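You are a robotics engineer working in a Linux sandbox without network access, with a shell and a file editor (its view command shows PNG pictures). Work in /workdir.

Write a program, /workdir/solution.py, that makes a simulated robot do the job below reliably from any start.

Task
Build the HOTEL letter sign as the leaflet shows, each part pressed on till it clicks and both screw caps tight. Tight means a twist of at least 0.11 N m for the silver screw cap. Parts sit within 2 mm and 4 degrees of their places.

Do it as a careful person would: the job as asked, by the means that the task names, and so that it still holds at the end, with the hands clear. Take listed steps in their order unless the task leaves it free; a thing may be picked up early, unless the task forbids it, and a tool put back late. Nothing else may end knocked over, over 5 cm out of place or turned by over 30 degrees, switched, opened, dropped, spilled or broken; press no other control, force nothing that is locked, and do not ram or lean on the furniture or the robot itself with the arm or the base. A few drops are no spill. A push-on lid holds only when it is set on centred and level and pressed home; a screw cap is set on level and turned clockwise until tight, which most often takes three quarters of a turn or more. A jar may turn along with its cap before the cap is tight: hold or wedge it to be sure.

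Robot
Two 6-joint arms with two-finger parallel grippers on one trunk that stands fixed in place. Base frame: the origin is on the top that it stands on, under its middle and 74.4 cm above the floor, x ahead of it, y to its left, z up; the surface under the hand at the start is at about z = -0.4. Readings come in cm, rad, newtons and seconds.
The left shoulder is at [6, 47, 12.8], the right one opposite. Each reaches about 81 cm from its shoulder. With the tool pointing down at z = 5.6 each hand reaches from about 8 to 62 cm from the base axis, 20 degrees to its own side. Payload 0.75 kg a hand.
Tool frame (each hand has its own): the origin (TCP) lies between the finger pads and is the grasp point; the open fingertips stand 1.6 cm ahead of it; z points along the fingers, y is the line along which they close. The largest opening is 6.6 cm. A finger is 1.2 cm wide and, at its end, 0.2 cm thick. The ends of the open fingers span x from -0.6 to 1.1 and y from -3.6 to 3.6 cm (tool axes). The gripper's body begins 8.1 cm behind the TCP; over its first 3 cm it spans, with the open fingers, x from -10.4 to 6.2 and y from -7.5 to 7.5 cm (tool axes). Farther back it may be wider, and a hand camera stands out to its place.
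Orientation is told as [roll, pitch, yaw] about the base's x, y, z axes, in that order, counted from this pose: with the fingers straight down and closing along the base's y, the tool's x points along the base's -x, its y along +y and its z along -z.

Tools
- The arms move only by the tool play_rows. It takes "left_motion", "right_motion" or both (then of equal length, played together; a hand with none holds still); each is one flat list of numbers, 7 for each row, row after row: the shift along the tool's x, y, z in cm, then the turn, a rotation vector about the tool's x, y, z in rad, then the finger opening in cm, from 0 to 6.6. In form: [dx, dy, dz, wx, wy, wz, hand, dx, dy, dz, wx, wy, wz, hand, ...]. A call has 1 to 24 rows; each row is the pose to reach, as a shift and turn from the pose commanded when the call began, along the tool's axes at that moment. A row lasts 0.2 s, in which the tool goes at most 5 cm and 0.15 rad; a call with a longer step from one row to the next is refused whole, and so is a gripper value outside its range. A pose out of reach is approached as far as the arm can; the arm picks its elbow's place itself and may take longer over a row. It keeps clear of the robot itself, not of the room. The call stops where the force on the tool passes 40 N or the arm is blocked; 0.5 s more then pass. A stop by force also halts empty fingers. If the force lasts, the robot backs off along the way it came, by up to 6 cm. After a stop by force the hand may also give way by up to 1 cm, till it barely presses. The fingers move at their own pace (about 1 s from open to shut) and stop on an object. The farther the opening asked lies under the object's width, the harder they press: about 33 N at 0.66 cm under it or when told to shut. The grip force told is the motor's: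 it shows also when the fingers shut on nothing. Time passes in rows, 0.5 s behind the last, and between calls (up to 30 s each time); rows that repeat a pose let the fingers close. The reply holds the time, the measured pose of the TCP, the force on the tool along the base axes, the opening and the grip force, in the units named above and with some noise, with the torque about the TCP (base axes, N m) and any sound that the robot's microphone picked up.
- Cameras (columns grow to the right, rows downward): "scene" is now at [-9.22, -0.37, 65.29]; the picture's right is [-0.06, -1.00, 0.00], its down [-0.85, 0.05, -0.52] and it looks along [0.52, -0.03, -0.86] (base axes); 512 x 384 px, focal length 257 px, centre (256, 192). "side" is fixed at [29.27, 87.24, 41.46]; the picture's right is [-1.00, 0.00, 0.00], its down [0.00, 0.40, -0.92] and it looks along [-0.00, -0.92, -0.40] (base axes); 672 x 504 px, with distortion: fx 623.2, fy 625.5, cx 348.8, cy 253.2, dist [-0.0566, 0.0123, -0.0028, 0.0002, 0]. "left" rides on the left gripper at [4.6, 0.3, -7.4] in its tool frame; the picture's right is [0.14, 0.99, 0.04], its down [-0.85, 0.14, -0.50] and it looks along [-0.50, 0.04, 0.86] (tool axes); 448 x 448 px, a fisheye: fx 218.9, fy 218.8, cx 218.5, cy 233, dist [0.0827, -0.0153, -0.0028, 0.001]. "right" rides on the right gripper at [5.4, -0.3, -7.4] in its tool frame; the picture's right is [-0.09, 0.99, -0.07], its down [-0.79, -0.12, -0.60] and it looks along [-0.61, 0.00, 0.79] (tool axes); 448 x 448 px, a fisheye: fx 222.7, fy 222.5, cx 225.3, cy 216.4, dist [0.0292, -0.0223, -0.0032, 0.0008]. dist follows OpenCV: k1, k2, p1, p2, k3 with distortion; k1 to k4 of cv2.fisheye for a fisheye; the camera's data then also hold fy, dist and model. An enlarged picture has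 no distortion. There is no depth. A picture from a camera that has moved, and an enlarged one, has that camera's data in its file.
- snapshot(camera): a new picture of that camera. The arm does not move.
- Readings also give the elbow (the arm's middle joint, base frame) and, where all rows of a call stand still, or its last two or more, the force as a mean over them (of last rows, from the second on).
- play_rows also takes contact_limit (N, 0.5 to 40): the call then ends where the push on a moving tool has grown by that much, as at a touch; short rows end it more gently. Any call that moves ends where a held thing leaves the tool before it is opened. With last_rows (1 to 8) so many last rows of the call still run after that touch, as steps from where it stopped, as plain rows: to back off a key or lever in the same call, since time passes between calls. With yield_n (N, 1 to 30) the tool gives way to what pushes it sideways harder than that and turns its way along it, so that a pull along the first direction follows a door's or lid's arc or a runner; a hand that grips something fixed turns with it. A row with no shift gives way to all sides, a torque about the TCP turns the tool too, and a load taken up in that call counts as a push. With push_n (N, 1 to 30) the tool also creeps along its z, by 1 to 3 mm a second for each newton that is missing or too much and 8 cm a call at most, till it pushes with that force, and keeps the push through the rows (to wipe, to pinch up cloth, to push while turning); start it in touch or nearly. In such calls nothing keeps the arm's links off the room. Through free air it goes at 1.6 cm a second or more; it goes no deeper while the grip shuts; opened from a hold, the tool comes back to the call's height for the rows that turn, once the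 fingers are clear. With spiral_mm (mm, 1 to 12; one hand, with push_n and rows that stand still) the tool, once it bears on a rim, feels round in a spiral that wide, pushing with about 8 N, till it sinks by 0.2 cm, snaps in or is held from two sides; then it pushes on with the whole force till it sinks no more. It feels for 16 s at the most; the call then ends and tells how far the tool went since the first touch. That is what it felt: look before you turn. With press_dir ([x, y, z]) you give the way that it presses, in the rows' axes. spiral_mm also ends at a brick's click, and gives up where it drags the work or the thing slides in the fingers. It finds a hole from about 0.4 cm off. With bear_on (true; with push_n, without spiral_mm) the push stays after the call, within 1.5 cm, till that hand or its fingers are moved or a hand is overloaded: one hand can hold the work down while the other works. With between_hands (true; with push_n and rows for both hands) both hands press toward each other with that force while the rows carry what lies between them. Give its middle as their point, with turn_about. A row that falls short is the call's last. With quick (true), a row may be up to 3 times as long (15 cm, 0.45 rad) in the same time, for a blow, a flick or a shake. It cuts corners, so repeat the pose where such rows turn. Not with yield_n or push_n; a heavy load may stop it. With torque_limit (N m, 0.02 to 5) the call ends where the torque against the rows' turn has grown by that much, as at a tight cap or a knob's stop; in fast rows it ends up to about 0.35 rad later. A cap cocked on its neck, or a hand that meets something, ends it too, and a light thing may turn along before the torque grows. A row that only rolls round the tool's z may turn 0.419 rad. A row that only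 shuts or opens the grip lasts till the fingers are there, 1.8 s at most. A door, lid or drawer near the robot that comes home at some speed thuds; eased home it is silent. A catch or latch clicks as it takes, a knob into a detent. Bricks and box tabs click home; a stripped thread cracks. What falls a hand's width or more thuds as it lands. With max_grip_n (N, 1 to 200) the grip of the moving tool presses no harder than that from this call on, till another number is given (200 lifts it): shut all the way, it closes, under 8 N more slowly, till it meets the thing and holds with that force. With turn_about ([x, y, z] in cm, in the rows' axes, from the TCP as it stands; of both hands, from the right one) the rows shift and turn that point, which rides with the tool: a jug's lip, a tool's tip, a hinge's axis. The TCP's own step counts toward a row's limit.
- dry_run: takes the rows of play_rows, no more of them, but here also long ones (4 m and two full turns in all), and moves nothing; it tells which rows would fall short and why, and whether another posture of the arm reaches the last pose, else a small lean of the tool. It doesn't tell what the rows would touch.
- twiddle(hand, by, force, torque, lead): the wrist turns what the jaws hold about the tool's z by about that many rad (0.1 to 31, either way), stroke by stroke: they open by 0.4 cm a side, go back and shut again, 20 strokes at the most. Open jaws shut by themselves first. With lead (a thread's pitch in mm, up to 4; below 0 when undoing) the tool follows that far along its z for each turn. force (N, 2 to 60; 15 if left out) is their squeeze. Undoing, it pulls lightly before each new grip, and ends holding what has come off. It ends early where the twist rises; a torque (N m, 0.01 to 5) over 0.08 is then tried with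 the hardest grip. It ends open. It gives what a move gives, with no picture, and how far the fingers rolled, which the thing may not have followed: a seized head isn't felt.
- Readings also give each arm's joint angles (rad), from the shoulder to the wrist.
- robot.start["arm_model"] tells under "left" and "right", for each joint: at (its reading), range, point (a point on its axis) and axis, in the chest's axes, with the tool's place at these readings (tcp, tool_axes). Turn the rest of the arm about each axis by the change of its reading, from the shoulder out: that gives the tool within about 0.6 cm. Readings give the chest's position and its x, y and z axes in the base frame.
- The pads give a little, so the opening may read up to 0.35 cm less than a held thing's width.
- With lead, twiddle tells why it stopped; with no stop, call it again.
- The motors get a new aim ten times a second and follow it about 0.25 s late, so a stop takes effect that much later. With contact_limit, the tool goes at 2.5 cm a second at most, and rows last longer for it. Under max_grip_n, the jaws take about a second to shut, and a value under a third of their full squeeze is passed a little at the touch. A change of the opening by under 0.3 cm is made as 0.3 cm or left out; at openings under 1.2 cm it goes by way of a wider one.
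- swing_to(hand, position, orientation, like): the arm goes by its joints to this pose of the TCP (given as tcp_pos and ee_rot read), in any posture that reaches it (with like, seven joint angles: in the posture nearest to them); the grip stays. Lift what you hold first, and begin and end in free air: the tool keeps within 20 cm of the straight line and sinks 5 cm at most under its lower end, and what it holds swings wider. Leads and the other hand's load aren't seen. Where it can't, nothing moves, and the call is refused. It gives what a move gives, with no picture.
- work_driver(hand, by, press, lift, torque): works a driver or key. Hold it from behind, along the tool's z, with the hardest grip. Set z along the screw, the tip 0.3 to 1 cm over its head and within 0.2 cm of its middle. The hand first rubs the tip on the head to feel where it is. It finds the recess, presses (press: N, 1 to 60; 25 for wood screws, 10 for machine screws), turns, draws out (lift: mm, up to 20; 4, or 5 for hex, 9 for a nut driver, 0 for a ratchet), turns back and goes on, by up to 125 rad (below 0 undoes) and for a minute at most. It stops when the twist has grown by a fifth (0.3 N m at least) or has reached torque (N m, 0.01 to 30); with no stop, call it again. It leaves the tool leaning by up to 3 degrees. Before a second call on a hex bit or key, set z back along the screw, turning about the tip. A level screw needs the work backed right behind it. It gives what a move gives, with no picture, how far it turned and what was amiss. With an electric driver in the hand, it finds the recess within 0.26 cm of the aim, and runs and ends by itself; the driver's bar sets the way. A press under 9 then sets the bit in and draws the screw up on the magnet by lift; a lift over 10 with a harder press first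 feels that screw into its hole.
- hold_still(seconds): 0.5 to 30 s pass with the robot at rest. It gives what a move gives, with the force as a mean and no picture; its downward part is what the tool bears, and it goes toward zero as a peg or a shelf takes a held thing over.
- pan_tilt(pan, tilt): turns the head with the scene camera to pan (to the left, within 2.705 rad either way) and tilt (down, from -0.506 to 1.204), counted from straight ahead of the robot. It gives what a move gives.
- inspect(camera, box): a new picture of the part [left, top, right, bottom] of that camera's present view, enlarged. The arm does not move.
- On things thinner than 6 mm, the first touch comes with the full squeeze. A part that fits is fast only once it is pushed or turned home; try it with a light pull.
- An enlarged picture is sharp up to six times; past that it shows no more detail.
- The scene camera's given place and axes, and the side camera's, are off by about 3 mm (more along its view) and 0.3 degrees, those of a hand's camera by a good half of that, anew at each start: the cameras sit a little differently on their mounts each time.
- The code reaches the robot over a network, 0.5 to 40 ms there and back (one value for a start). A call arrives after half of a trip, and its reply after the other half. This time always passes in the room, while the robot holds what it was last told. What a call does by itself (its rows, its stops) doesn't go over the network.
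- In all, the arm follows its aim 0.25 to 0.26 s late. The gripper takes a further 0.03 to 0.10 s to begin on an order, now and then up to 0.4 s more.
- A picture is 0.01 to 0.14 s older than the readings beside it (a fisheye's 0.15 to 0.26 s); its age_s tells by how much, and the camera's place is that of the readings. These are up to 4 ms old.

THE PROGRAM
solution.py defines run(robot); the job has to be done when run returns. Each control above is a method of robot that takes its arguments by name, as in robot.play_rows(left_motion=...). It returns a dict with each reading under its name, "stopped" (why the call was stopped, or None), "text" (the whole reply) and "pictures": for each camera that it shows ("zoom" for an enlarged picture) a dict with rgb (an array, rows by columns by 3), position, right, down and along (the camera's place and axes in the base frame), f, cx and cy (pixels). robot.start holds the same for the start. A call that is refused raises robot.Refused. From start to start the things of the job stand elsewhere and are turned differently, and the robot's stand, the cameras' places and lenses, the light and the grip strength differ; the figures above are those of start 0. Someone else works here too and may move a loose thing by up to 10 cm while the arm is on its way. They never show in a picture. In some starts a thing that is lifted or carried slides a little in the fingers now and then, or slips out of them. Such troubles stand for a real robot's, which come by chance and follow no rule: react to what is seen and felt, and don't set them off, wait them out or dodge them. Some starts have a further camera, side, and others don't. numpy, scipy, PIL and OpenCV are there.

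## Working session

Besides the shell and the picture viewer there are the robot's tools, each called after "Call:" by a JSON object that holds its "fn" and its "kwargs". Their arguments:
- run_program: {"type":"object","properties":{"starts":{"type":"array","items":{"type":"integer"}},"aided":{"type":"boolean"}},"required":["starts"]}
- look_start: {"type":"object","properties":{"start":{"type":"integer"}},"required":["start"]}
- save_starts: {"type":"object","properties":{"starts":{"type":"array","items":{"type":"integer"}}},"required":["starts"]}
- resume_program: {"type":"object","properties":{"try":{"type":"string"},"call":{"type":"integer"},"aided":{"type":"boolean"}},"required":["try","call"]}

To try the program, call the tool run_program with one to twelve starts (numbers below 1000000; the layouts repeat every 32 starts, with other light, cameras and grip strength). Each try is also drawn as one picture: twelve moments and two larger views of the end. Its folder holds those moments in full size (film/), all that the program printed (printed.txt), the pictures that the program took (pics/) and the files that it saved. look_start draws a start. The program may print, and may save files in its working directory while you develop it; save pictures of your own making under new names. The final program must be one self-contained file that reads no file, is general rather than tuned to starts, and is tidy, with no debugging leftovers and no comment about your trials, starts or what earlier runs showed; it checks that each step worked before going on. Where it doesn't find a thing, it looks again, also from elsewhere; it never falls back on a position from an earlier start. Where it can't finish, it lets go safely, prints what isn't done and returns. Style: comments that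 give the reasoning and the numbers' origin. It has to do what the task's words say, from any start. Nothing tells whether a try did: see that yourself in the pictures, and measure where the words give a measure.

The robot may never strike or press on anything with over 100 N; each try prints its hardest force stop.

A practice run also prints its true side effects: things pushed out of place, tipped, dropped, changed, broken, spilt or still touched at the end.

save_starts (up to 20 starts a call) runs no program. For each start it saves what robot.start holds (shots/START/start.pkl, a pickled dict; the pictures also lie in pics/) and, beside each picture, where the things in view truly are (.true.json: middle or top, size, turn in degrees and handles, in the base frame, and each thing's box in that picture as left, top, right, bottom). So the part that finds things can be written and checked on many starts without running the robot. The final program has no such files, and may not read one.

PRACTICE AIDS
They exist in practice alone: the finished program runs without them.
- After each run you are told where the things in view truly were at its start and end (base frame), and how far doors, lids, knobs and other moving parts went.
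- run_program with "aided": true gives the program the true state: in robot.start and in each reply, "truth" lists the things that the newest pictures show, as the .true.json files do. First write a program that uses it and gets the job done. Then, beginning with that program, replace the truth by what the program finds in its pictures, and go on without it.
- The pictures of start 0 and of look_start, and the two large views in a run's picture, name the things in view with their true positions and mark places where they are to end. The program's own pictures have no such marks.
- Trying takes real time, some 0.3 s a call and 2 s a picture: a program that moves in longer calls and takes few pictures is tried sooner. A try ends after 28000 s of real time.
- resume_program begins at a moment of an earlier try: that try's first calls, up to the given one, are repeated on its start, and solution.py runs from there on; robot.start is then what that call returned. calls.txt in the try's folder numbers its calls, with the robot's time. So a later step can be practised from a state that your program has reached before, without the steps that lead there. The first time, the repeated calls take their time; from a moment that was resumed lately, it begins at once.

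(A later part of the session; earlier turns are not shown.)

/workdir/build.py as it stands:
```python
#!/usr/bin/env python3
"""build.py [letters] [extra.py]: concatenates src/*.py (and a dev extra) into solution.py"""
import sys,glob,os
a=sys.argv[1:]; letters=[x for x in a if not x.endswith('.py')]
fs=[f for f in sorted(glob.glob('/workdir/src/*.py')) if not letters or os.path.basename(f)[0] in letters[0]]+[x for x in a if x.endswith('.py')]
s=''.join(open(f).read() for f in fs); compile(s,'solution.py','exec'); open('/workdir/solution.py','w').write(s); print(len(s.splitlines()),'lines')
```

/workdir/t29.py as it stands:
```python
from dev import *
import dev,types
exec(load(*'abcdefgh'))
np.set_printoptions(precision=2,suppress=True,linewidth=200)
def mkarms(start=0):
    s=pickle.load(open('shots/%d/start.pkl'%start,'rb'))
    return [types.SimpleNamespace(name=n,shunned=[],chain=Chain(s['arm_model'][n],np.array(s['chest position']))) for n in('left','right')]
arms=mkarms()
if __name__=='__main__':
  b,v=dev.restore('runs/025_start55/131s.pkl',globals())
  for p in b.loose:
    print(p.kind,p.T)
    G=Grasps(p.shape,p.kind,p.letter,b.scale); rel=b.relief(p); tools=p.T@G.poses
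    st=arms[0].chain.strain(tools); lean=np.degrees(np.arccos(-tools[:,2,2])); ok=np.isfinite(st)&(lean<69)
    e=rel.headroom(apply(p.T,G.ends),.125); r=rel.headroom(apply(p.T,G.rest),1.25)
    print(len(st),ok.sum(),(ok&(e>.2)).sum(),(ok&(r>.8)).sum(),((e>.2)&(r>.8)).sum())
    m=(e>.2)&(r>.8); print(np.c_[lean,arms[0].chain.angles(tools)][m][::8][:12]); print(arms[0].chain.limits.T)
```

```bash
cd /workdir; md5sum solution.py; ./build.py; md5sum solution.py; python3 -m py_compile solution.py && echo compiled; diff final_057.py solution.py; grep -n "open(\|pickle\|truth\|imwrite\|\.save(\|print(" solution.py; grep -n -i "#.*\(trial\|start [0-9]\|run [0-9]\|earlier\|debug\|todo\)" solution.py; sed -n 1,50p solution.py
```

```text
ad59793fa49859b70cf9f2efbfb79fbb  solution.py
2414 lines
ad59793fa49859b70cf9f2efbfb79fbb  solution.py
compiled
2175,2176c2175,2177
<             # A reading has a noise of 0.03 N m. A weak grip slips on the cap at little over TIGHT.
<             return twist(2) > TIGHT + 0.07 or twist(8) > TIGHT
---
>             # A reading has a noise of 0.03 N m. A weak grip slips on the cap at little over
>             # TIGHT; that counts once it has lasted for more than a stroke, so with two grips.
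>             return twist(2) > TIGHT + 0.07 or twist(20) > TIGHT
2201c2202
<             print(f"Cap {cap.seat + 1} is tight at {max(twist(2), twist(8)):.2f} N m.")
---
>             print(f"Cap {cap.seat + 1} is tight at {max(twist(2), twist(20)):.2f} N m.")
2202:            print(f"Cap {cap.seat + 1} is tight at {max(twist(2), twist(20)):.2f} N m.")
2411:            print("Trying anew:", mishap)
2414:    print("Not done: " + ", ".join(todo) if todo else "The sign is built.")
"""Builds the HOTEL letter sign, in the order that its leaflet shows.

The plate lies in its stops. Five light modules go into its slots, LEDs up; the
five white letter blocks over the modules; the yellow faces onto the blocks'
pegs; the red bar into the groove; and the two screw caps onto the studs.

- Finding: the scene camera's enlarged pictures are joined to one, in which the
  outlines of the plate and the parts are sought and fitted.
- Reaching: the arms' readings are off by degrees, the seats have 0.3 mm of play.
  So each picture of a hand camera is also used to calibrate that arm.
- Fitting: a part is lowered onto its seat, stirred until it sinks in, let go,
  and pressed with the fingertips. It counts as done when its click is heard,
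  a cap when the twist has risen.
- Mishaps: each step is checked. When a check fails, the robot sets down what it
  holds, looks over the bench anew, and goes on from what it sees there.
"""

import collections
import copy
import functools
import itertools

import cv2
import numpy as np
from scipy.optimize import linear_sum_assignment

UP = np.array([0.0, 0.0, 1.0])


# --------------------------------------------------------------------------
# Poses (4 x 4 matrices; cm and rad throughout)
# --------------------------------------------------------------------------

def norm(v):
    return np.linalg.norm(v, axis=-1)


def unit(v):
    v = np.asarray(v, float)
    return v / np.maximum(norm(v), 1e-9)[..., None]


def ramp(value, zero, one):
    return np.clip((value - zero) / (one - zero), 0, 1)


def pose(shift=(0, 0, 0), turn=(0, 0, 0)):
    """The pose with that origin and that rotation vector (or matrix)."""
    T = np.eye(4)
    turn = np.asarray(turn, float)
```

Call:
{"fn": "run_program", "kwargs": {"starts": [214,215,216,217,218,219,220,221,222,223,224,225]}}

```text
start 214: the program ran to its end; ended at 1501 s after 838 calls; force stops 0; side effects: none; picture: runs/059_start214/film.png
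truly, at the start (base frame, cm): grey light module middle [43.2, 34.4, 0.8], turned -161.0 degrees; grey light module middle [51.1, 11.5, 0.8], turned 124.0 degrees; grey light module middle [50.4, 20.8, 0.8], turned -179.0 degrees; grey light module middle [51.5, 6.8, 0.8], turned -109.0 degrees; grey light module middle [50.3, 0.7, 1.0], turned 170.0 degrees; white letter h block middle [43.1, 0.7, 1.6], turned -91.0 degrees; white letter o block middle [43.3, 8.7, 1.6], turned -4.0 degrees; white letter t block middle [43.6, 42.4, 1.0], turned -112.0 degrees; white letter e block middle [42.7, 25.5, 1.6], turned 8.0 degrees; white letter l block middle [42.8, 16.9, 1.6], turned 105.0 degrees; yellow letter h face middle [24.3, -33.7, 0.8], turned -151.0 degrees; yellow letter o face middle [47.5, -22.8, 0.8], turned -178.0 degrees; yellow letter t face middle [47.0, -41.1, -0.1], turned 149.0 degrees; yellow letter e face middle [42.5, -14.2, 0.8], turned 172.0 degrees; yellow letter l face middle [42.9, -6.3, 0.8], turned -91.0 degrees; red light bar middle [52.6, -15.7, 1.1], turned -76.0 degrees
truly, at the end (base frame, cm): grey light module middle [30.1, 10.2, 1.6], turned -87.0 degrees; grey light module middle [30.8, -4.5, 1.6], turned 93.0 degrees; grey light module middle [30.6, 1.1, 1.6], turned -88.0 degrees; grey light module middle [31.2, -11.8, 1.6], turned -87.0 degrees; grey light module middle [29.8, 17.5, 1.6], turned 93.0 degrees; white letter h block middle [29.8, 15.8, 2.7], turned 93.0 degrees; white letter o block middle [30.2, 8.5, 2.7], turned 92.0 degrees; white letter t block middle [30.6, 1.1, 2.7], turned -88.0 degrees; white letter e block middle [30.9, -6.2, 2.7], turned -87.0 degrees; white letter l block middle [31.3, -13.5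, 2.7], turned -87.0 degrees; yellow letter h face middle [29.8, 15.8, 4.0], turned -88.0 degrees; yellow letter o face middle [30.2, 8.5, 4.0], turned -88.0 degrees; yellow letter t face middle [30.6, 1.1, 4.0], turned -87.0 degrees; yellow letter e face middle [30.9, -6.2, 4.0], turned -87.0 degrees; yellow letter l face middle [31.3, -13.5, 4.0], turned -87.0 degrees; red light bar middle [24.7, 0.9, 1.7], turned -87.0 degrees
Trying anew: the part isn't where it was
Cap 1 is tight at 0.18 N m.
Cap 2 is tight at 0.24 N m.
The sign is built.

start 215: the program ran to its end; ended at 1541 s after 894 calls; force stops 0; side effects: none; picture: runs/059_start215/film.png
truly, at the start (base frame, cm): grey light module middle [48.6, 27.4, 1.3], turned -178.0 degrees; grey light module middle [47.2, 10.7, 1.3], turned 150.0 degrees; grey light module middle [47.9, 16.5, 1.4], turned 45.0 degrees; grey light module middle [46.3, 3.3, 1.3], turned -139.0 degrees; grey light module middle [46.6, -3.5, 1.3], turned -34.0 degrees; white letter h block middle [39.1, 8.1, 2.0], turned -177.0 degrees; white letter o block middle [39.2, -0.2, 2.0], turned 91.0 degrees; white letter t block middle [39.5, 38.5, 1.9], turned -23.0 degrees; white letter e block middle [36.9, 29.8, 2.0], turned 170.0 degrees; white letter l block middle [39.5, 16.8, 2.0], turned 94.0 degrees; yellow letter h face middle [39.2, -8.5, 1.2], turned -106.0 degrees; yellow letter o face middle [22.4, -35.9, 1.2], turned 124.0 degrees; yellow letter t face middle [41.7, -34.0, 1.2], turned -135.0 degrees; yellow letter e face middle [39.3, -18.8, 1.2], turned -104.0 degrees; yellow letter l face middle [39.7, -26.6, 1.2], turned -93.0 degrees; red light bar middle [48.2, -14.9, 1.5], turned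 76.0 degrees
truly, at the end (base frame, cm): grey light module middle [26.9, -0.2, 2.1], turned 91.0 degrees; grey light module middle [27.0, -6.0, 2.1], turned 91.0 degrees; grey light module middle [26.7, 16.7, 2.1], turned 91.0 degrees; grey light module middle [27.1, -13.6, 2.1], turned 91.0 degrees; grey light module middle [26.8, 9.1, 2.1], turned 91.0 degrees; white letter h block middle [26.7, 14.9, 3.2], turned -89.0 degrees; white letter o block middle [26.8, 7.3, 3.2], turned -89.0 degrees; white letter t block middle [26.9, -0.2, 3.2], turned -90.0 degrees; white letter e block middle [27.0, -7.8, 3.2], turned -89.0 degrees; white letter l block middle [27.1, -15.4, 3.2], turned -90.0 degrees; yellow letter h face middle [26.7, 14.9, 4.5], turned 91.0 degrees; yellow letter o face middle [26.8, 7.3, 4.5], turned -88.0 degrees; yellow letter t face middle [26.9, -0.2, 4.5], turned -90.0 degrees; yellow letter e face middle [27.0, -7.8, 4.5], turned -89.0 degrees; yellow letter l face middle [27.1, -15.4, 4.5], turned -90.0 degrees; red light bar middle [20.9, -0.3, 2.2], turned -89.0 degrees
Trying anew: stopped in row 6 (right hand): the held thing left the tool; the commanded pose is now the measured one
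Trying anew: stopped in row 8 (right hand): the held thing left the tool; the commanded pose is now the measured one
Trying anew: the fingers don't get round the part
Trying anew: stopped in row 10 (left hand): the held thing left the tool; the commanded pose is now the measured one
Cap 1 is tight at 0.23 N m.
Cap 2 is tight at 0.20 N m.
The sign is built.

start 216: the program ran to its end; ended at 1713 s after 1017 calls; force stops 0; side effects: none; picture: runs/059_start216/film.png
truly, at the start (base frame, cm): grey light module middle [51.0, 22.0, 0.6], turned -68.0 degrees; grey light module middle [51.1, 18.6, 0.6], turned 116.0 degrees; grey light module middle [49.0, 11.2, 0.6], turned -151.0 degrees; grey light module middle [51.7, 4.8, 0.6], turned 167.0 degrees; grey light module middle [51.1, -3.4, 0.6], turned 177.0 degrees; white letter h block middle [42.4, 20.2, 1.2], turned 95.0 degrees; white letter o block middle [36.6, 31.2, 1.2], turned -116.0 degrees; white letter t block middle [42.9, -5.0, 1.2], turned -77.0 degrees; white letter e block middle [44.3, 4.0, 1.2], turned -111.0 degrees; white letter l block middle [42.3, 12.3, 1.2], turned 103.0 degrees; yellow letter h face middle [46.8, -38.6, 0.4], turned 145.0 degrees; yellow letter o face middle [42.4, -13.1, 0.4], turned -105.0 degrees; yellow letter t face middle [44.9, -19.7, 0.4], turned 94.0 degrees; yellow letter e face middle [35.5, -43.4, 0.0], turned 89.0 degrees; yellow letter l face middle [32.6, -33.2, 0.4], turned -73.0 degrees; red light bar middle [51.8, -19.7, 0.5], turned 98.0 degrees
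truly, at the end (base frame, cm): grey light module middle [30.0, 4.5, 1.2], turned -88.0 degrees; grey light module middle [31.2, -17.4, 1.2], turned 93.0 degrees; grey light module middle [29.5, 11.8, 1.2], turned -87.0 degrees; grey light module middle [30.8, -10.1, 1.2], turned -87.0 degrees; grey light module middle [30.5, -4.5, 1.2], turned 93.0 degrees; white letter h block middle [29.6, 10.1, 2.3], turned 93.0 degrees; white letter o block middle [30.0, 2.8, 2.3], turned -88.0 degrees; white letter t block middle [30.5, -4.5, 2.3], turned -87.0 degrees; white letter e block middle [30.9, -11.8, 2.3], turned -87.0 degrees; white letter l block middle [31.3, -19.1, 2.3], turned -87.0 degrees; yellow letter h face middle [29.6, 10.1, 3.6], turned -88.0 degrees; yellow letter o face middle [30.0, 2.8, 3.6], turned -88.0 degrees; yellow letter t face middle [30.5, -4.5, 3.6], turned -87.0 degrees; yellow letter e face middle [30.9, -11.8, 3.6], turned -87.0 degrees; yellow letter l face middle [31.3, -19.1, 3.6], turned -87.0 degrees; red light bar middle [24.7, -4.8, 1.4], turned 93.0 degrees
Trying anew: the part has just been moved
Trying anew: the part isn't in its seat
Trying anew: the part isn't in its seat
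Trying anew: the part has to come out again
Trying anew: stopped in row 5 (right hand): the held thing left the tool; the commanded pose is now the measured one
Cap 2 is tight at 0.18 N m.
Trying anew: stopped in row 3 (left hand): the held thing left the tool; the commanded pose is now the measured one
Cap 1 is tight at 0.19 N m.
The sign is built.

start 217: the program ran to its end; ended at 1260 s after 729 calls; force stops 0; side effects: none; picture: runs/059_start217/film.png
truly, at the start (base frame, cm): grey light module middle [42.8, 34.1, 0.8], turned 57.0 degrees; grey light module middle [46.7, 25.6, 0.8], turned 25.0 degrees; grey light module middle [46.2, 16.5, 0.8], turned -77.0 degrees; grey light module middle [44.5, 7.5, 0.8], turned -178.0 degrees; grey light module middle [49.4, -3.3, 0.8], turned 136.0 degrees; white letter h block middle [32.3, 39.2, 1.5], turned 112.0 degrees; white letter o block middle [38.8, 1.8, 1.5], turned -41.0 degrees; white letter t block middle [39.0, 20.2, 1.5], turned 176.0 degrees; white letter e block middle [38.6, 10.3, 1.5], turned 90.0 degrees; white letter l block middle [36.1, 29.3, 1.5], turned -145.0 degrees; yellow letter h face middle [41.4, -36.5, 0.6], turned -153.0 degrees; yellow letter o face middle [38.9, -6.6, 0.6], turned -89.0 degrees; yellow letter t face middle [37.6, -22.6, 0.6], turned 31.0 degrees; yellow letter e face middle [23.5, -32.3, 0.6], turned -163.0 degrees; yellow letter l face middle [37.5, -14.3, 0.6], turned -84.0 degrees; red light bar middle [45.4, -11.1, 0.7], turned -85.0 degrees
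truly, at the end (base frame, cm): grey light module middle [25.9, 11.1, 1.5], turned 92.0 degrees; grey light module middle [25.7, 18.9, 1.5], turned -88.0 degrees; grey light module middle [26.2, -4.4, 1.5], turned 92.0 degrees; grey light module middle [26.1, 1.5, 1.5], turned -88.0 degrees; grey light module middle [26.4, -12.2, 1.5], turned 92.0 degrees; white letter h block middle [25.8, 17.1, 2.7], turned 93.0 degrees; white letter o block middle [25.9, 9.3, 2.7], turned 93.0 degrees; white letter t block middle [26.1, 1.5, 2.7], turned -88.0 degrees; white letter e block middle [26.3, -6.3, 2.7], turned -88.0 degrees; white letter l block middle [26.4, -14.0, 2.7], turned -88.0 degrees; yellow letter h face middle [25.8, 17.1, 4.0], turned -87.0 degrees; yellow letter o face middle [25.9, 9.3, 4.0], turned -87.0 degrees; yellow letter t face middle [26.1, 1.5, 4.0], turned -88.0 degrees; yellow letter e face middle [26.3, -6.3, 4.0], turned -88.0 degrees; yellow letter l face middle [26.4, -14.0, 4.0], turned -88.0 degrees; red light bar middle [19.9, 1.4, 1.7], turned 91.0 degrees
Trying anew: a fitted part has come loose
Cap 1 is tight at 0.20 N m.
Cap 2 is tight at 0.20 N m.
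The sign is built.

start 218: the program ran to its end; ended at 1526 s after 845 calls; force stops 0; side effects: none; picture: runs/059_start218/film.png
truly, at the start (base frame, cm): grey light module middle [32.2, 23.7, 0.8], turned 5.0 degrees; grey light module middle [44.1, 22.5, 0.9], turned 71.0 degrees; grey light module middle [44.9, 17.9, 0.8], turned -112.0 degrees; grey light module middle [46.2, 8.9, 0.8], turned 123.0 degrees; grey light module middle [44.3, -2.0, 0.8], turned 6.0 degrees; white letter h block middle [36.5, 7.0, 1.5], turned 70.0 degrees; white letter o block middle [41.1, 30.5, 1.5], turned 107.0 degrees; white letter t block middle [38.3, -1.3, 1.5], turned -84.0 degrees; white letter e block middle [35.0, 39.2, 1.1], turned -178.0 degrees; white letter l block middle [37.6, 15.4, 1.5], turned -156.0 degrees; yellow letter h face middle [24.1, -35.8, 0.7], turned -62.0 degrees; yellow letter o face middle [38.4, -8.5, 0.7], turned 40.0 degrees; yellow letter t face middle [48.4, -39.2, 0.2], turned 99.0 degrees; yellow letter e face middle [37.4, -30.8, 0.7], turned -50.0 degrees; yellow letter l face middle [42.1, -15.7, 0.7], turned 102.0 degrees; red light bar middle [49.1, -15.3, 1.0], turned 89.0 degrees
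truly, at the end (base frame, cm): grey light module middle [26.4, -2.5, 1.6], turned -85.0 degrees; grey light module middle [24.9, 13.9, 1.6], turned 95.0 degrees; grey light module middle [25.6, 6.6, 1.6], turned -85.0 degrees; grey light module middle [27.0, -8.2, 1.6], turned -85.0 degrees; grey light module middle [27.7, -15.5, 1.6], turned -85.0 degrees; white letter h block middle [25.0, 12.2, 2.6], turned 95.0 degrees; white letter o block middle [25.7, 4.8, 2.6], turned 94.0 degrees; white letter t block middle [26.4, -2.5, 2.6], turned -85.0 degrees; white letter e block middle [27.1, -9.9, 2.6], turned -85.0 degrees; white letter l block middle [27.9, -17.3, 2.6], turned -85.0 degrees; yellow letter h face middle [25.0, 12.2, 3.9], turned -85.0 degrees; yellow letter o face middle [25.7, 4.8, 3.9], turned 94.0 degrees; yellow letter t face middle [26.4, -2.5, 3.9], turned -85.0 degrees; yellow letter e face middle [27.1, -9.9, 3.9], turned -85.0 degrees; yellow letter l face middle [27.9, -17.3, 3.9], turned -85.0 degrees; red light bar middle [20.6, -3.1, 1.7], turned -84.0 degrees
Cap 1 is tight at 0.18 N m.
Cap 2 is tight at 0.19 N m.
The sign is built.

start 219: the program ran to its end; ended at 1287 s after 737 calls; force stops 0; side effects: none; picture: runs/059_start219/film.png
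truly, at the start (base frame, cm): grey light module middle [39.8, 30.8, 0.2], turned 82.0 degrees; grey light module middle [48.7, 13.0, 1.2], turned -17.0 degrees; grey light module middle [48.3, 6.4, 1.2], turned 154.0 degrees; grey light module middle [50.7, -1.1, 1.2], turned 64.0 degrees; grey light module middle [47.4, -13.3, 1.1], turned 153.0 degrees; white letter h block middle [39.7, -0.4, 1.8], turned -106.0 degrees; white letter o block middle [40.6, 18.2, 1.8], turned 140.0 degrees; white letter t block middle [53.1, 22.8, 1.8], turned 79.0 degrees; white letter e block middle [41.4, -8.3, 1.8], turned -95.0 degrees; white letter l block middle [39.3, 8.8, 1.8], turned -89.0 degrees; yellow letter h face middle [41.7, -43.7, 1.0], turned 134.0 degrees; yellow letter o face middle [38.7, -15.6, 1.0], turned -103.0 degrees; yellow letter t face middle [39.0, -31.4, 1.0], turned 166.0 degrees; yellow letter e face middle [25.8, -47.3, 0.1], turned 65.0 degrees; yellow letter l face middle [40.7, -22.4, 1.0], turned 98.0 degrees; red light bar middle [47.9, -23.2, 1.3], turned 75.0 degrees
truly, at the end (base frame, cm): grey light module middle [28.8, -12.9, 1.8], turned -91.0 degrees; grey light module middle [29.2, 1.6, 1.8], turned 88.0 degrees; grey light module middle [29.4, 8.9, 1.8], turned 89.0 degrees; grey light module middle [28.6, -20.1, 1.8], turned -91.0 degrees; grey light module middle [28.9, -7.3, 1.8], turned -91.0 degrees; white letter h block middle [29.3, 7.2, 2.9], turned 89.0 degrees; white letter o block middle [29.1, -0.1, 2.9], turned 88.0 degrees; white letter t block middle [28.9, -7.3, 2.9], turned -91.0 degrees; white letter e block middle [28.7, -14.6, 2.9], turned -91.0 degrees; white letter l block middle [28.5, -21.8, 2.9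], turned -90.0 degrees; yellow letter h face middle [29.3, 7.2, 4.2], turned -91.0 degrees; yellow letter o face middle [29.1, -0.1, 4.2], turned -92.0 degrees; yellow letter t face middle [28.9, -7.3, 4.2], turned -91.0 degrees; yellow letter e face middle [28.7, -14.6, 4.2], turned -91.0 degrees; yellow letter l face middle [28.5, -21.8, 4.2], turned -90.0 degrees; red light bar middle [23.2, -7.2, 2.0], turned -92.0 degrees
Cap 1 is tight at 0.19 N m.
Cap 2 is tight at 0.18 N m.
The sign is built.

start 220: the program ran to its end; ended at 1497 s after 838 calls; force stops 0; side effects: none; picture: runs/059_start220/film.png
truly, at the start (base frame, cm): grey light module middle [46.9, 36.1, 1.1], turned -109.0 degrees; grey light module middle [47.3, 31.1, 1.3], turned -74.0 degrees; grey light module middle [49.2, 23.0, 1.1], turned -178.0 degrees; grey light module middle [51.2, 8.9, 1.1], turned 125.0 degrees; grey light module middle [49.6, 4.6, 1.1], turned 45.0 degrees; white letter h block middle [37.2, 39.4, 1.9], turned -132.0 degrees; white letter o block middle [43.1, 7.9, 1.9], turned -67.0 degrees; white letter t block middle [41.1, 17.0, 1.9], turned 26.0 degrees; white letter e block middle [45.5, 48.4, 1.5], turned -155.0 degrees; white letter l block middle [38.6, 30.2, 1.9], turned -80.0 degrees; yellow letter h face middle [42.8, -0.6, 1.0], turned -76.0 degrees; yellow letter o face middle [42.8, -11.7, 1.0], turned -84.0 degrees; yellow letter t face middle [50.1, -27.5, 1.0], turned -30.0 degrees; yellow letter e face middle [27.8, -25.2, 1.0], turned -96.0 degrees; yellow letter l face middle [43.8, -19.6, 1.0], turned 92.0 degrees; red light bar middle [53.4, -10.5, 1.4], turned 87.0 degrees
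truly, at the end (base frame, cm): grey light module middle [29.9, 4.9, 2.0], turned -83.0 degrees; grey light module middle [27.9, 21.8, 2.0], turned 97.0 degrees; grey light module middle [30.6, -0.9, 2.0], turned -83.0 degrees; grey light module middle [31.5, -8.5, 2.0], turned 97.0 degrees; grey light module middle [28.8, 14.3, 2.0], turned -83.0 degrees; white letter h block middle [28.1, 20.0, 3.1], turned -82.0 degrees; white letter o block middle [29.0, 12.5, 3.1], turned -83.0 degrees; white letter t block middle [29.9, 4.9, 3.1], turned -83.0 degrees; white letter e block middle [30.8, -2.7, 3.1], turned -83.0 degrees; white letter l block middle [31.7, -10.3, 3.1], turned -82.0 degrees; yellow letter h face middle [28.1, 20.0, 4.4], turned 98.0 degrees; yellow letter o face middle [29.0, 12.5, 4.4], turned 97.0 degrees; yellow letter t face middle [29.9, 4.9, 4.4], turned -83.0 degrees; yellow letter e face middle [30.8, -2.7, 4.4], turned -83.0 degrees; yellow letter l face middle [31.7, -10.3, 4.4], turned -82.0 degrees; red light bar middle [23.9, 4.1, 2.1], turned 97.0 degrees
Trying anew: the part isn't where it was
Trying anew: stopped in row 16 (left hand): the held thing left the tool; the commanded pose is now the measured one
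Cap 1 is tight at 0.18 N m.
Cap 2 is tight at 0.19 N m.
The sign is built.

start 221: the program ran to its end; ended at 1412 s after 776 calls; force stops 0; side effects: none; picture: runs/059_start221/film.png
truly, at the start (base frame, cm): grey light module middle [51.2, 34.0, 1.2], turned 20.0 degrees; grey light module middle [48.3, 18.5, 1.2], turned 42.0 degrees; grey light module middle [50.5, 12.4, 1.3], turned 134.0 degrees; grey light module middle [48.5, 4.6, 1.2], turned 163.0 degrees; grey light module middle [53.6, 2.4, 1.2], turned -126.0 degrees; white letter h block middle [42.4, 5.4, 1.9], turned 1.0 degrees; white letter o block middle [44.7, -3.2, 1.9], turned 100.0 degrees; white letter t block middle [36.4, 34.1, 1.9], turned 111.0 degrees; white letter e block middle [39.2, 22.0, 1.9], turned 92.0 degrees; white letter l block middle [41.7, 14.1, 1.9], turned 104.0 degrees; yellow letter h face middle [46.8, -18.8, 1.1], turned 32.0 degrees; yellow letter o face middle [44.9, -10.4, 1.1], turned 111.0 degrees; yellow letter t face middle [51.4, -34.9, 1.1], turned 105.0 degrees; yellow letter e face middle [48.0, -28.6, 1.1], turned 102.0 degrees; yellow letter l face middle [34.6, -35.5, 1.1], turned 72.0 degrees; red light bar middle [53.7, -17.5, 1.5], turned -86.0 degrees
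truly, at the end (base frame, cm): grey light module middle [30.0, 5.1, 2.0], turned -84.0 degrees; grey light module middle [32.7, -17.7, 2.0], turned -83.0 degrees; grey light module middle [29.1, 12.7, 2.0], turned -83.0 degrees; grey light module middle [31.8, -10.1, 2.0], turned 97.0 degrees; grey light module middle [31.1, -4.3, 2.0], turned 97.0 degrees; white letter h block middle [29.3, 10.9, 3.1], turned 97.0 degrees; white letter o block middle [30.2, 3.3, 3.1], turned 97.0 degrees; white letter t block middle [31.1, -4.3, 3.1], turned -83.0 degrees; white letter e block middle [32.0, -11.9, 3.1], turned -83.0 degrees; white letter l block middle [33.0, -19.5, 3.1], turned -83.0 degrees; yellow letter h face middle [29.3, 10.9, 4.5], turned -83.0 degrees; yellow letter o face middle [30.2, 3.3, 4.5], turned -83.0 degrees; yellow letter t face middle [31.1, -4.3, 4.5], turned -83.0 degrees; yellow letter e face middle [32.0, -11.9, 4.5], turned -83.0 degrees; yellow letter l face middle [33.0, -19.5, 4.5], turned -82.0 degrees; red light bar middle [25.1, -5.0, 2.1], turned 97.0 degrees
Cap 2 is tight at 0.18 N m.
Cap 1 is tight at 0.26 N m.
The sign is built.

start 222: the program ran to its end; ended at 1303 s after 747 calls; force stops 0; side effects: none; picture: runs/059_start222/film.png
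truly, at the start (base frame, cm): grey light module middle [47.3, 32.6, 1.1], turned -119.0 degrees; grey light module middle [45.7, 19.3, 1.1], turned 134.0 degrees; grey light module middle [49.8, 10.4, 1.1], turned 132.0 degrees; grey light module middle [51.3, -9.4, 1.1], turned -128.0 degrees; grey light module middle [52.0, -3.2, 1.1], turned -77.0 degrees; white letter h block middle [40.9, 11.2, 1.7], turned 57.0 degrees; white letter o block middle [40.0, -4.1, 1.7], turned 130.0 degrees; white letter t block middle [40.5, 4.0, 1.7], turned 78.0 degrees; white letter e block middle [53.5, 25.7, 1.4], turned 21.0 degrees; white letter l block middle [35.8, 23.5, 1.7], turned -37.0 degrees; yellow letter h face middle [42.7, -21.7, 0.9], turned 84.0 degrees; yellow letter o face middle [40.9, -13.0, 0.9], turned -90.0 degrees; yellow letter t face middle [42.4, -30.6, 0.9], turned 98.0 degrees; yellow letter e face middle [43.9, -38.5, 0.9], turned -76.0 degrees; yellow letter l face middle [27.8, -35.4, 0.9], turned -53.0 degrees; red light bar middle [50.6, -25.8, 1.0], turned -82.0 degrees
truly, at the end (base frame, cm): grey light module middle [29.0, -5.6, 1.8], turned 96.0 degrees; grey light module middle [27.2, 11.4, 1.8], turned 95.0 degrees; grey light module middle [28.0, 3.8, 1.8], turned -84.0 degrees; grey light module middle [30.5, -19.1, 1.8], turned 96.0 degrees; grey light module middle [29.7, -11.4, 1.8], turned 96.0 degrees; white letter h block middle [27.4, 9.6, 2.9], turned 96.0 degrees; white letter o block middle [28.2, 2.0, 2.9], turned 96.0 degrees; white letter t block middle [29.0, -5.6, 2.9], turned -84.0 degrees; white letter e block middle [29.8, -13.2, 2.9], turned -84.0 degrees; white letter l block middle [30.6, -20.9, 2.9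], turned -84.0 degrees; yellow letter h face middle [27.4, 9.6, 4.3], turned -85.0 degrees; yellow letter o face middle [28.2, 2.0, 4.3], turned -84.0 degrees; yellow letter t face middle [29.0, -5.6, 4.3], turned -84.0 degrees; yellow letter e face middle [29.8, -13.2, 4.3], turned -84.0 degrees; yellow letter l face middle [30.6, -20.9, 4.3], turned -84.0 degrees; red light bar middle [23.0, -6.3, 1.9], turned 96.0 degrees
Cap 1 is tight at 0.26 N m.
Trying anew: stopped in row 4 (right hand): the held thing left the tool; the commanded pose is now the measured one
Cap 2 is tight at 0.24 N m.
The sign is built.

start 223: the program ran to its end; ended at 1375 s after 833 calls; force stops 0; side effects: none; picture: runs/059_start223/film.png
truly, at the start (base frame, cm): grey light module middle [52.8, 28.3, 0.5], turned -116.0 degrees; grey light module middle [45.7, 22.8, 1.4], turned 10.0 degrees; grey light module middle [44.4, 12.5, 1.4], turned 64.0 degrees; grey light module middle [45.8, 4.9, 1.4], turned 117.0 degrees; grey light module middle [48.0, -4.6, 1.4], turned 7.0 degrees; white letter h block middle [38.5, 7.4, 1.9], turned 91.0 degrees; white letter o block middle [36.0, 33.6, 1.9], turned -156.0 degrees; white letter t block middle [48.0, 35.2, 1.9], turned -132.0 degrees; white letter e block middle [38.6, 17.4, 1.9], turned 174.0 degrees; white letter l block middle [40.3, -0.6, 1.9], turned -73.0 degrees; yellow letter h face middle [38.8, -8.7, 1.1], turned -96.0 degrees; yellow letter o face middle [35.4, -36.8, 1.1], turned -92.0 degrees; yellow letter t face middle [40.0, -17.9, 1.1], turned -6.0 degrees; yellow letter e face middle [17.6, -31.3, 1.1], turned 97.0 degrees; yellow letter l face middle [39.3, -26.9, 1.1], turned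 86.0 degrees; red light bar middle [47.9, -16.5, 1.2], turned -80.0 degrees
truly, at the end (base frame, cm): grey light module middle [26.9, -14.0, 2.0], turned 91.0 degrees; grey light module middle [26.5, 8.2, 2.0], turned -88.0 degrees; grey light module middle [26.7, -0.9, 2.0], turned 91.0 degrees; grey light module middle [26.4, 15.6, 2.0], turned -89.0 degrees; grey light module middle [26.8, -6.6, 2.0], turned 92.0 degrees; white letter h block middle [26.4, 13.9, 3.1], turned 92.0 degrees; white letter o block middle [26.5, 6.5, 3.1], turned -89.0 degrees; white letter t block middle [26.7, -0.9, 3.1], turned -88.0 degrees; white letter e block middle [26.8, -8.3, 3.1], turned -87.0 degrees; white letter l block middle [27.0, -15.7, 3.1], turned -89.0 degrees; yellow letter h face middle [26.4, 13.9, 4.4], turned -88.0 degrees; yellow letter o face middle [26.5, 6.5, 4.4], turned -88.0 degrees; yellow letter t face middle [26.7, -0.9, 4.4], turned -88.0 degrees; yellow letter e face middle [26.8, -8.3, 4.4], turned -87.0 degrees; yellow letter l face middle [27.0, -15.7, 4.4], turned -88.0 degrees; red light bar middle [20.8, -1.0, 2.1], turned 91.0 degrees
Trying anew: the part has just been moved
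Trying anew: stopped in row 8 (left hand): the held thing left the tool; the commanded pose is now the measured one
Trying anew: a fitted part has come loose
Cap 1 is tight at 0.24 N m.
Trying anew: the part isn't in its seat
Cap 2 is tight at 0.19 N m.
The sign is built.

start 224: the program ran to its end; ended at 1463 s after 822 calls; force stops 0; side effects: none; picture: runs/059_start224/film.png
truly, at the start (base frame, cm): grey light module middle [46.6, 34.3, 1.0], turned -18.0 degrees; grey light module middle [42.9, 20.0, 1.1], turned -127.0 degrees; grey light module middle [44.8, 12.8, 1.0], turned 153.0 degrees; grey light module middle [44.3, 6.9, 1.0], turned -95.0 degrees; grey light module middle [45.4, -1.7, 1.0], turned -111.0 degrees; white letter h block middle [38.3, -3.4, 1.7], turned 92.0 degrees; white letter o block middle [32.5, 23.4, 1.7], turned 166.0 degrees; white letter t block middle [37.3, 38.5, 0.8], turned -76.0 degrees; white letter e block middle [36.1, 5.5, 1.7], turned 102.0 degrees; white letter l block middle [36.2, 14.1, 1.7], turned -54.0 degrees; yellow letter h face middle [37.9, -42.2, 0.5], turned -175.0 degrees; yellow letter o face middle [38.3, -11.6, 0.9], turned -89.0 degrees; yellow letter t face middle [24.0, -34.4, 0.9], turned -59.0 degrees; yellow letter e face middle [28.6, -42.5, 0.5], turned 111.0 degrees; yellow letter l face middle [42.5, -21.4, 0.9], turned 94.0 degrees; red light bar middle [48.6, -16.6, 1.2], turned 91.0 degrees
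truly, at the end (base frame, cm): grey light module middle [26.7, -16.2, 1.8], turned -84.0 degrees; grey light module middle [24.2, 13.4, 1.8], turned -85.0 degrees; grey light module middle [25.6, -3.1, 1.8], turned -85.0 degrees; grey light module middle [24.8, 6.0, 1.8], turned -86.0 degrees; grey light module middle [26.1, -8.8, 1.8], turned 95.0 degrees; white letter h block middle [24.4, 11.7, 2.9], turned -85.0 degrees; white letter o block middle [25.0, 4.3, 2.9], turned -85.0 degrees; white letter t block middle [25.6, -3.1, 2.9], turned -86.0 degrees; white letter e block middle [26.2, -10.5, 2.9], turned -85.0 degrees; white letter l block middle [26.9, -17.9, 2.9], turned -85.0 degrees; yellow letter h face middle [24.4, 11.7, 4.1], turned -85.0 degrees; yellow letter o face middle [25.0, 4.3, 4.1], turned 94.0 degrees; yellow letter t face middle [25.6, -3.1, 4.1], turned -86.0 degrees; yellow letter e face middle [26.2, -10.5, 4.1], turned -85.0 degrees; yellow letter l face middle [26.9, -17.9, 4.1], turned -85.0 degrees; red light bar middle [19.7, -3.6, 1.9], turned 95.0 degrees
Cap 1 is tight at 0.26 N m.
Cap 2 is tight at 0.21 N m.
The sign is built.

start 225: the program ran to its end; ended at 1833 s after 1057 calls; force stops 0; side effects: none; picture: runs/059_start225/film.png
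truly, at the start (base frame, cm): grey light module middle [50.1, 25.4, 1.0], turned 109.0 degrees; grey light module middle [41.7, 15.7, 1.0], turned -76.0 degrees; grey light module middle [46.6, 7.0, 1.0], turned -76.0 degrees; grey light module middle [47.0, 13.5, 1.0], turned -95.0 degrees; grey light module middle [49.9, -8.5, 1.0], turned -135.0 degrees; white letter h block middle [40.9, 2.6, 1.7], turned -53.0 degrees; white letter o block middle [41.4, -6.1, 1.7], turned -73.0 degrees; white letter t block middle [43.6, 30.6, 1.7], turned 82.0 degrees; white letter e block middle [37.0, 22.4, 1.7], turned 176.0 degrees; white letter l block middle [40.5, 9.2, 1.7], turned -95.0 degrees; yellow letter h face middle [38.0, -15.2, 0.9], turned 9.0 degrees; yellow letter o face middle [44.9, -39.7, 0.9], turned -69.0 degrees; yellow letter t face middle [42.3, -31.2, 0.9], turned 108.0 degrees; yellow letter e face middle [41.6, -24.4, 0.9], turned 102.0 degrees; yellow letter l face middle [25.5, -39.8, 0.9], turned -62.0 degrees; red light bar middle [51.2, -21.4, 1.0], turned -94.0 degrees
truly, at the end (base frame, cm): grey light module middle [28.0, 2.4, 2.0], turned -90.0 degrees; grey light module middle [27.9, 9.9, 1.9], turned 90.0 degrees; grey light module middle [28.1, -12.6, 2.2], turned 90.0 degrees; grey light module middle [28.0, -6.9, 2.1], turned 91.0 degrees; grey light module middle [28.1, -20.1, 2.3], turned 90.0 degrees; white letter h block middle [28.0, 8.1, 3.0], turned 91.0 degrees; white letter o block middle [28.0, 0.6, 3.1], turned -90.0 degrees; white letter t block middle [28.0, -6.9, 3.2], turned -90.0 degrees; white letter e block middle [28.1, -14.4, 3.3], turned -90.0 degrees; white letter l block middle [28.1, -21.9, 3.4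], turned -90.0 degrees; yellow letter h face middle [28.0, 8.2, 4.3], turned 90.0 degrees; yellow letter o face middle [28.0, 0.7, 4.4], turned -90.0 degrees; yellow letter t face middle [28.0, -6.8, 4.5], turned -90.0 degrees; yellow letter e face middle [28.1, -14.3, 4.6], turned -90.0 degrees; yellow letter l face middle [28.1, -21.8, 4.7], turned -90.0 degrees; red light bar middle [22.1, -6.9, 2.2], turned -90.0 degrees
Trying anew: stopped in row 5 (left hand): the held thing left the tool; the commanded pose is now the measured one
Trying anew: the part has just been moved
Cap 1 is tight at 0.21 N m.
Trying anew: stopped in row 5 (right hand): the held thing left the tool; the commanded pose is now the measured one
Cap 2 is tight at 0.22 N m.
The sign is built.
```

```bash
cd /workdir; export OMP_NUM_THREADS=1 OPENBLAS_NUM_THREADS=1; cp solution.py final_059.py; python3 ends2.py 059; ls runs/059_start225 runs/059_start225/film; ls runs/059_start225/pics | tail -60
```

```text
start214 plate moved [-1.   0.1] caps ['0.96 [0.1 0. ]', '0.99 [0.2 0.3]']
start215 plate moved [0.2 0.9] caps ['0.94 [ 0.1 -0.2]', '0.98 [0.1 0.1]']
start216 plate moved [-1.  -0.9] caps ['0.95 [ 0.2 -0.2]', '0.96 [0.2 0.2]']
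start217 plate moved [-0.9 -0.7] caps ['0.96 [ 0.2 -0.1]', '0.97 [0.2 0.3]']
start218 plate moved [-0.1 -0.1] caps ['0.96 [ 0.2 -0.2]', '0.99 [0.2 0.2]']
start219 plate moved [-1.  -0.8] caps ['0.91 [ 0.2 -0.3]', '0.93 [0.3 0.1]']
start220 plate moved [-0.9 -0.6] caps ['0.95 [ 0.2 -0. ]', '0.99 [0.3 0. ]']
start221 plate moved [-0.3  0.9] caps ['0.94 [ 0.2 -0.2]', '0.94 [0.1 0.2]']
start222 plate moved [-0.1  0.4] caps ['0.94 [ 0.2 -0.2]', '0.94 [0.2 0.1]']
start223 plate moved [-0.4 -0.8] caps ['0.96 [ 0.2 -0.1]', '0.98 [ 0.3 -0.1]']
start224 plate moved [-0.1 -0.8] caps ['0.97 [ 0.2 -0.2]', '0.98 [0.2 0.4]']
start225 plate moved [-1.4 -0.7] caps ['0.92 [0.2 0.2]', '0.91 [ 0.4 -2.2]']
runs/059_start225:
calls.txt
film
film.png
pics
printed.txt
solution.py

runs/059_start225/film:
00_0s.png
01_71s.png
02_117s.png
03_199s.png
04_321s.png
05_500s.png
06_691s.png
07_923s.png
08_1141s.png
09_1363s.png
10_1592s.png
11_1833s.png
814_left.json
814_left.png
821_left.json
821_left.png
823_left.json
823_left.png
828_left.json
828_left.png
830_right.json
830_right.png
833_right.json
833_right.png
841_right.json
841_right.png
844_right.json
844_right.png
860_right.json
860_right.png
868_left.json
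868_left.png
870_left.json
870_left.png
874_left.json
874_left.png
876_left.json
876_left.png
893_left.json
893_left.png
914_left.json
914_left.png
934_left.json
934_left.png
957_left.json
957_left.png
965_left.json
965_left.png
967_left.json
967_left.png
969_left.json
969_left.png
973_left.json
973_left.png
980_right.json
980_right.png
982_right.json
982_right.png
988_right.json
988_right.png
994_scene.json
994_scene.png
995_zoom.json
995_zoom.png
996_zoom.json
996_zoom.png
997_zoom.json
997_zoom.png
998_zoom.json
998_zoom.png
999_zoom.json
999_zoom.png
```

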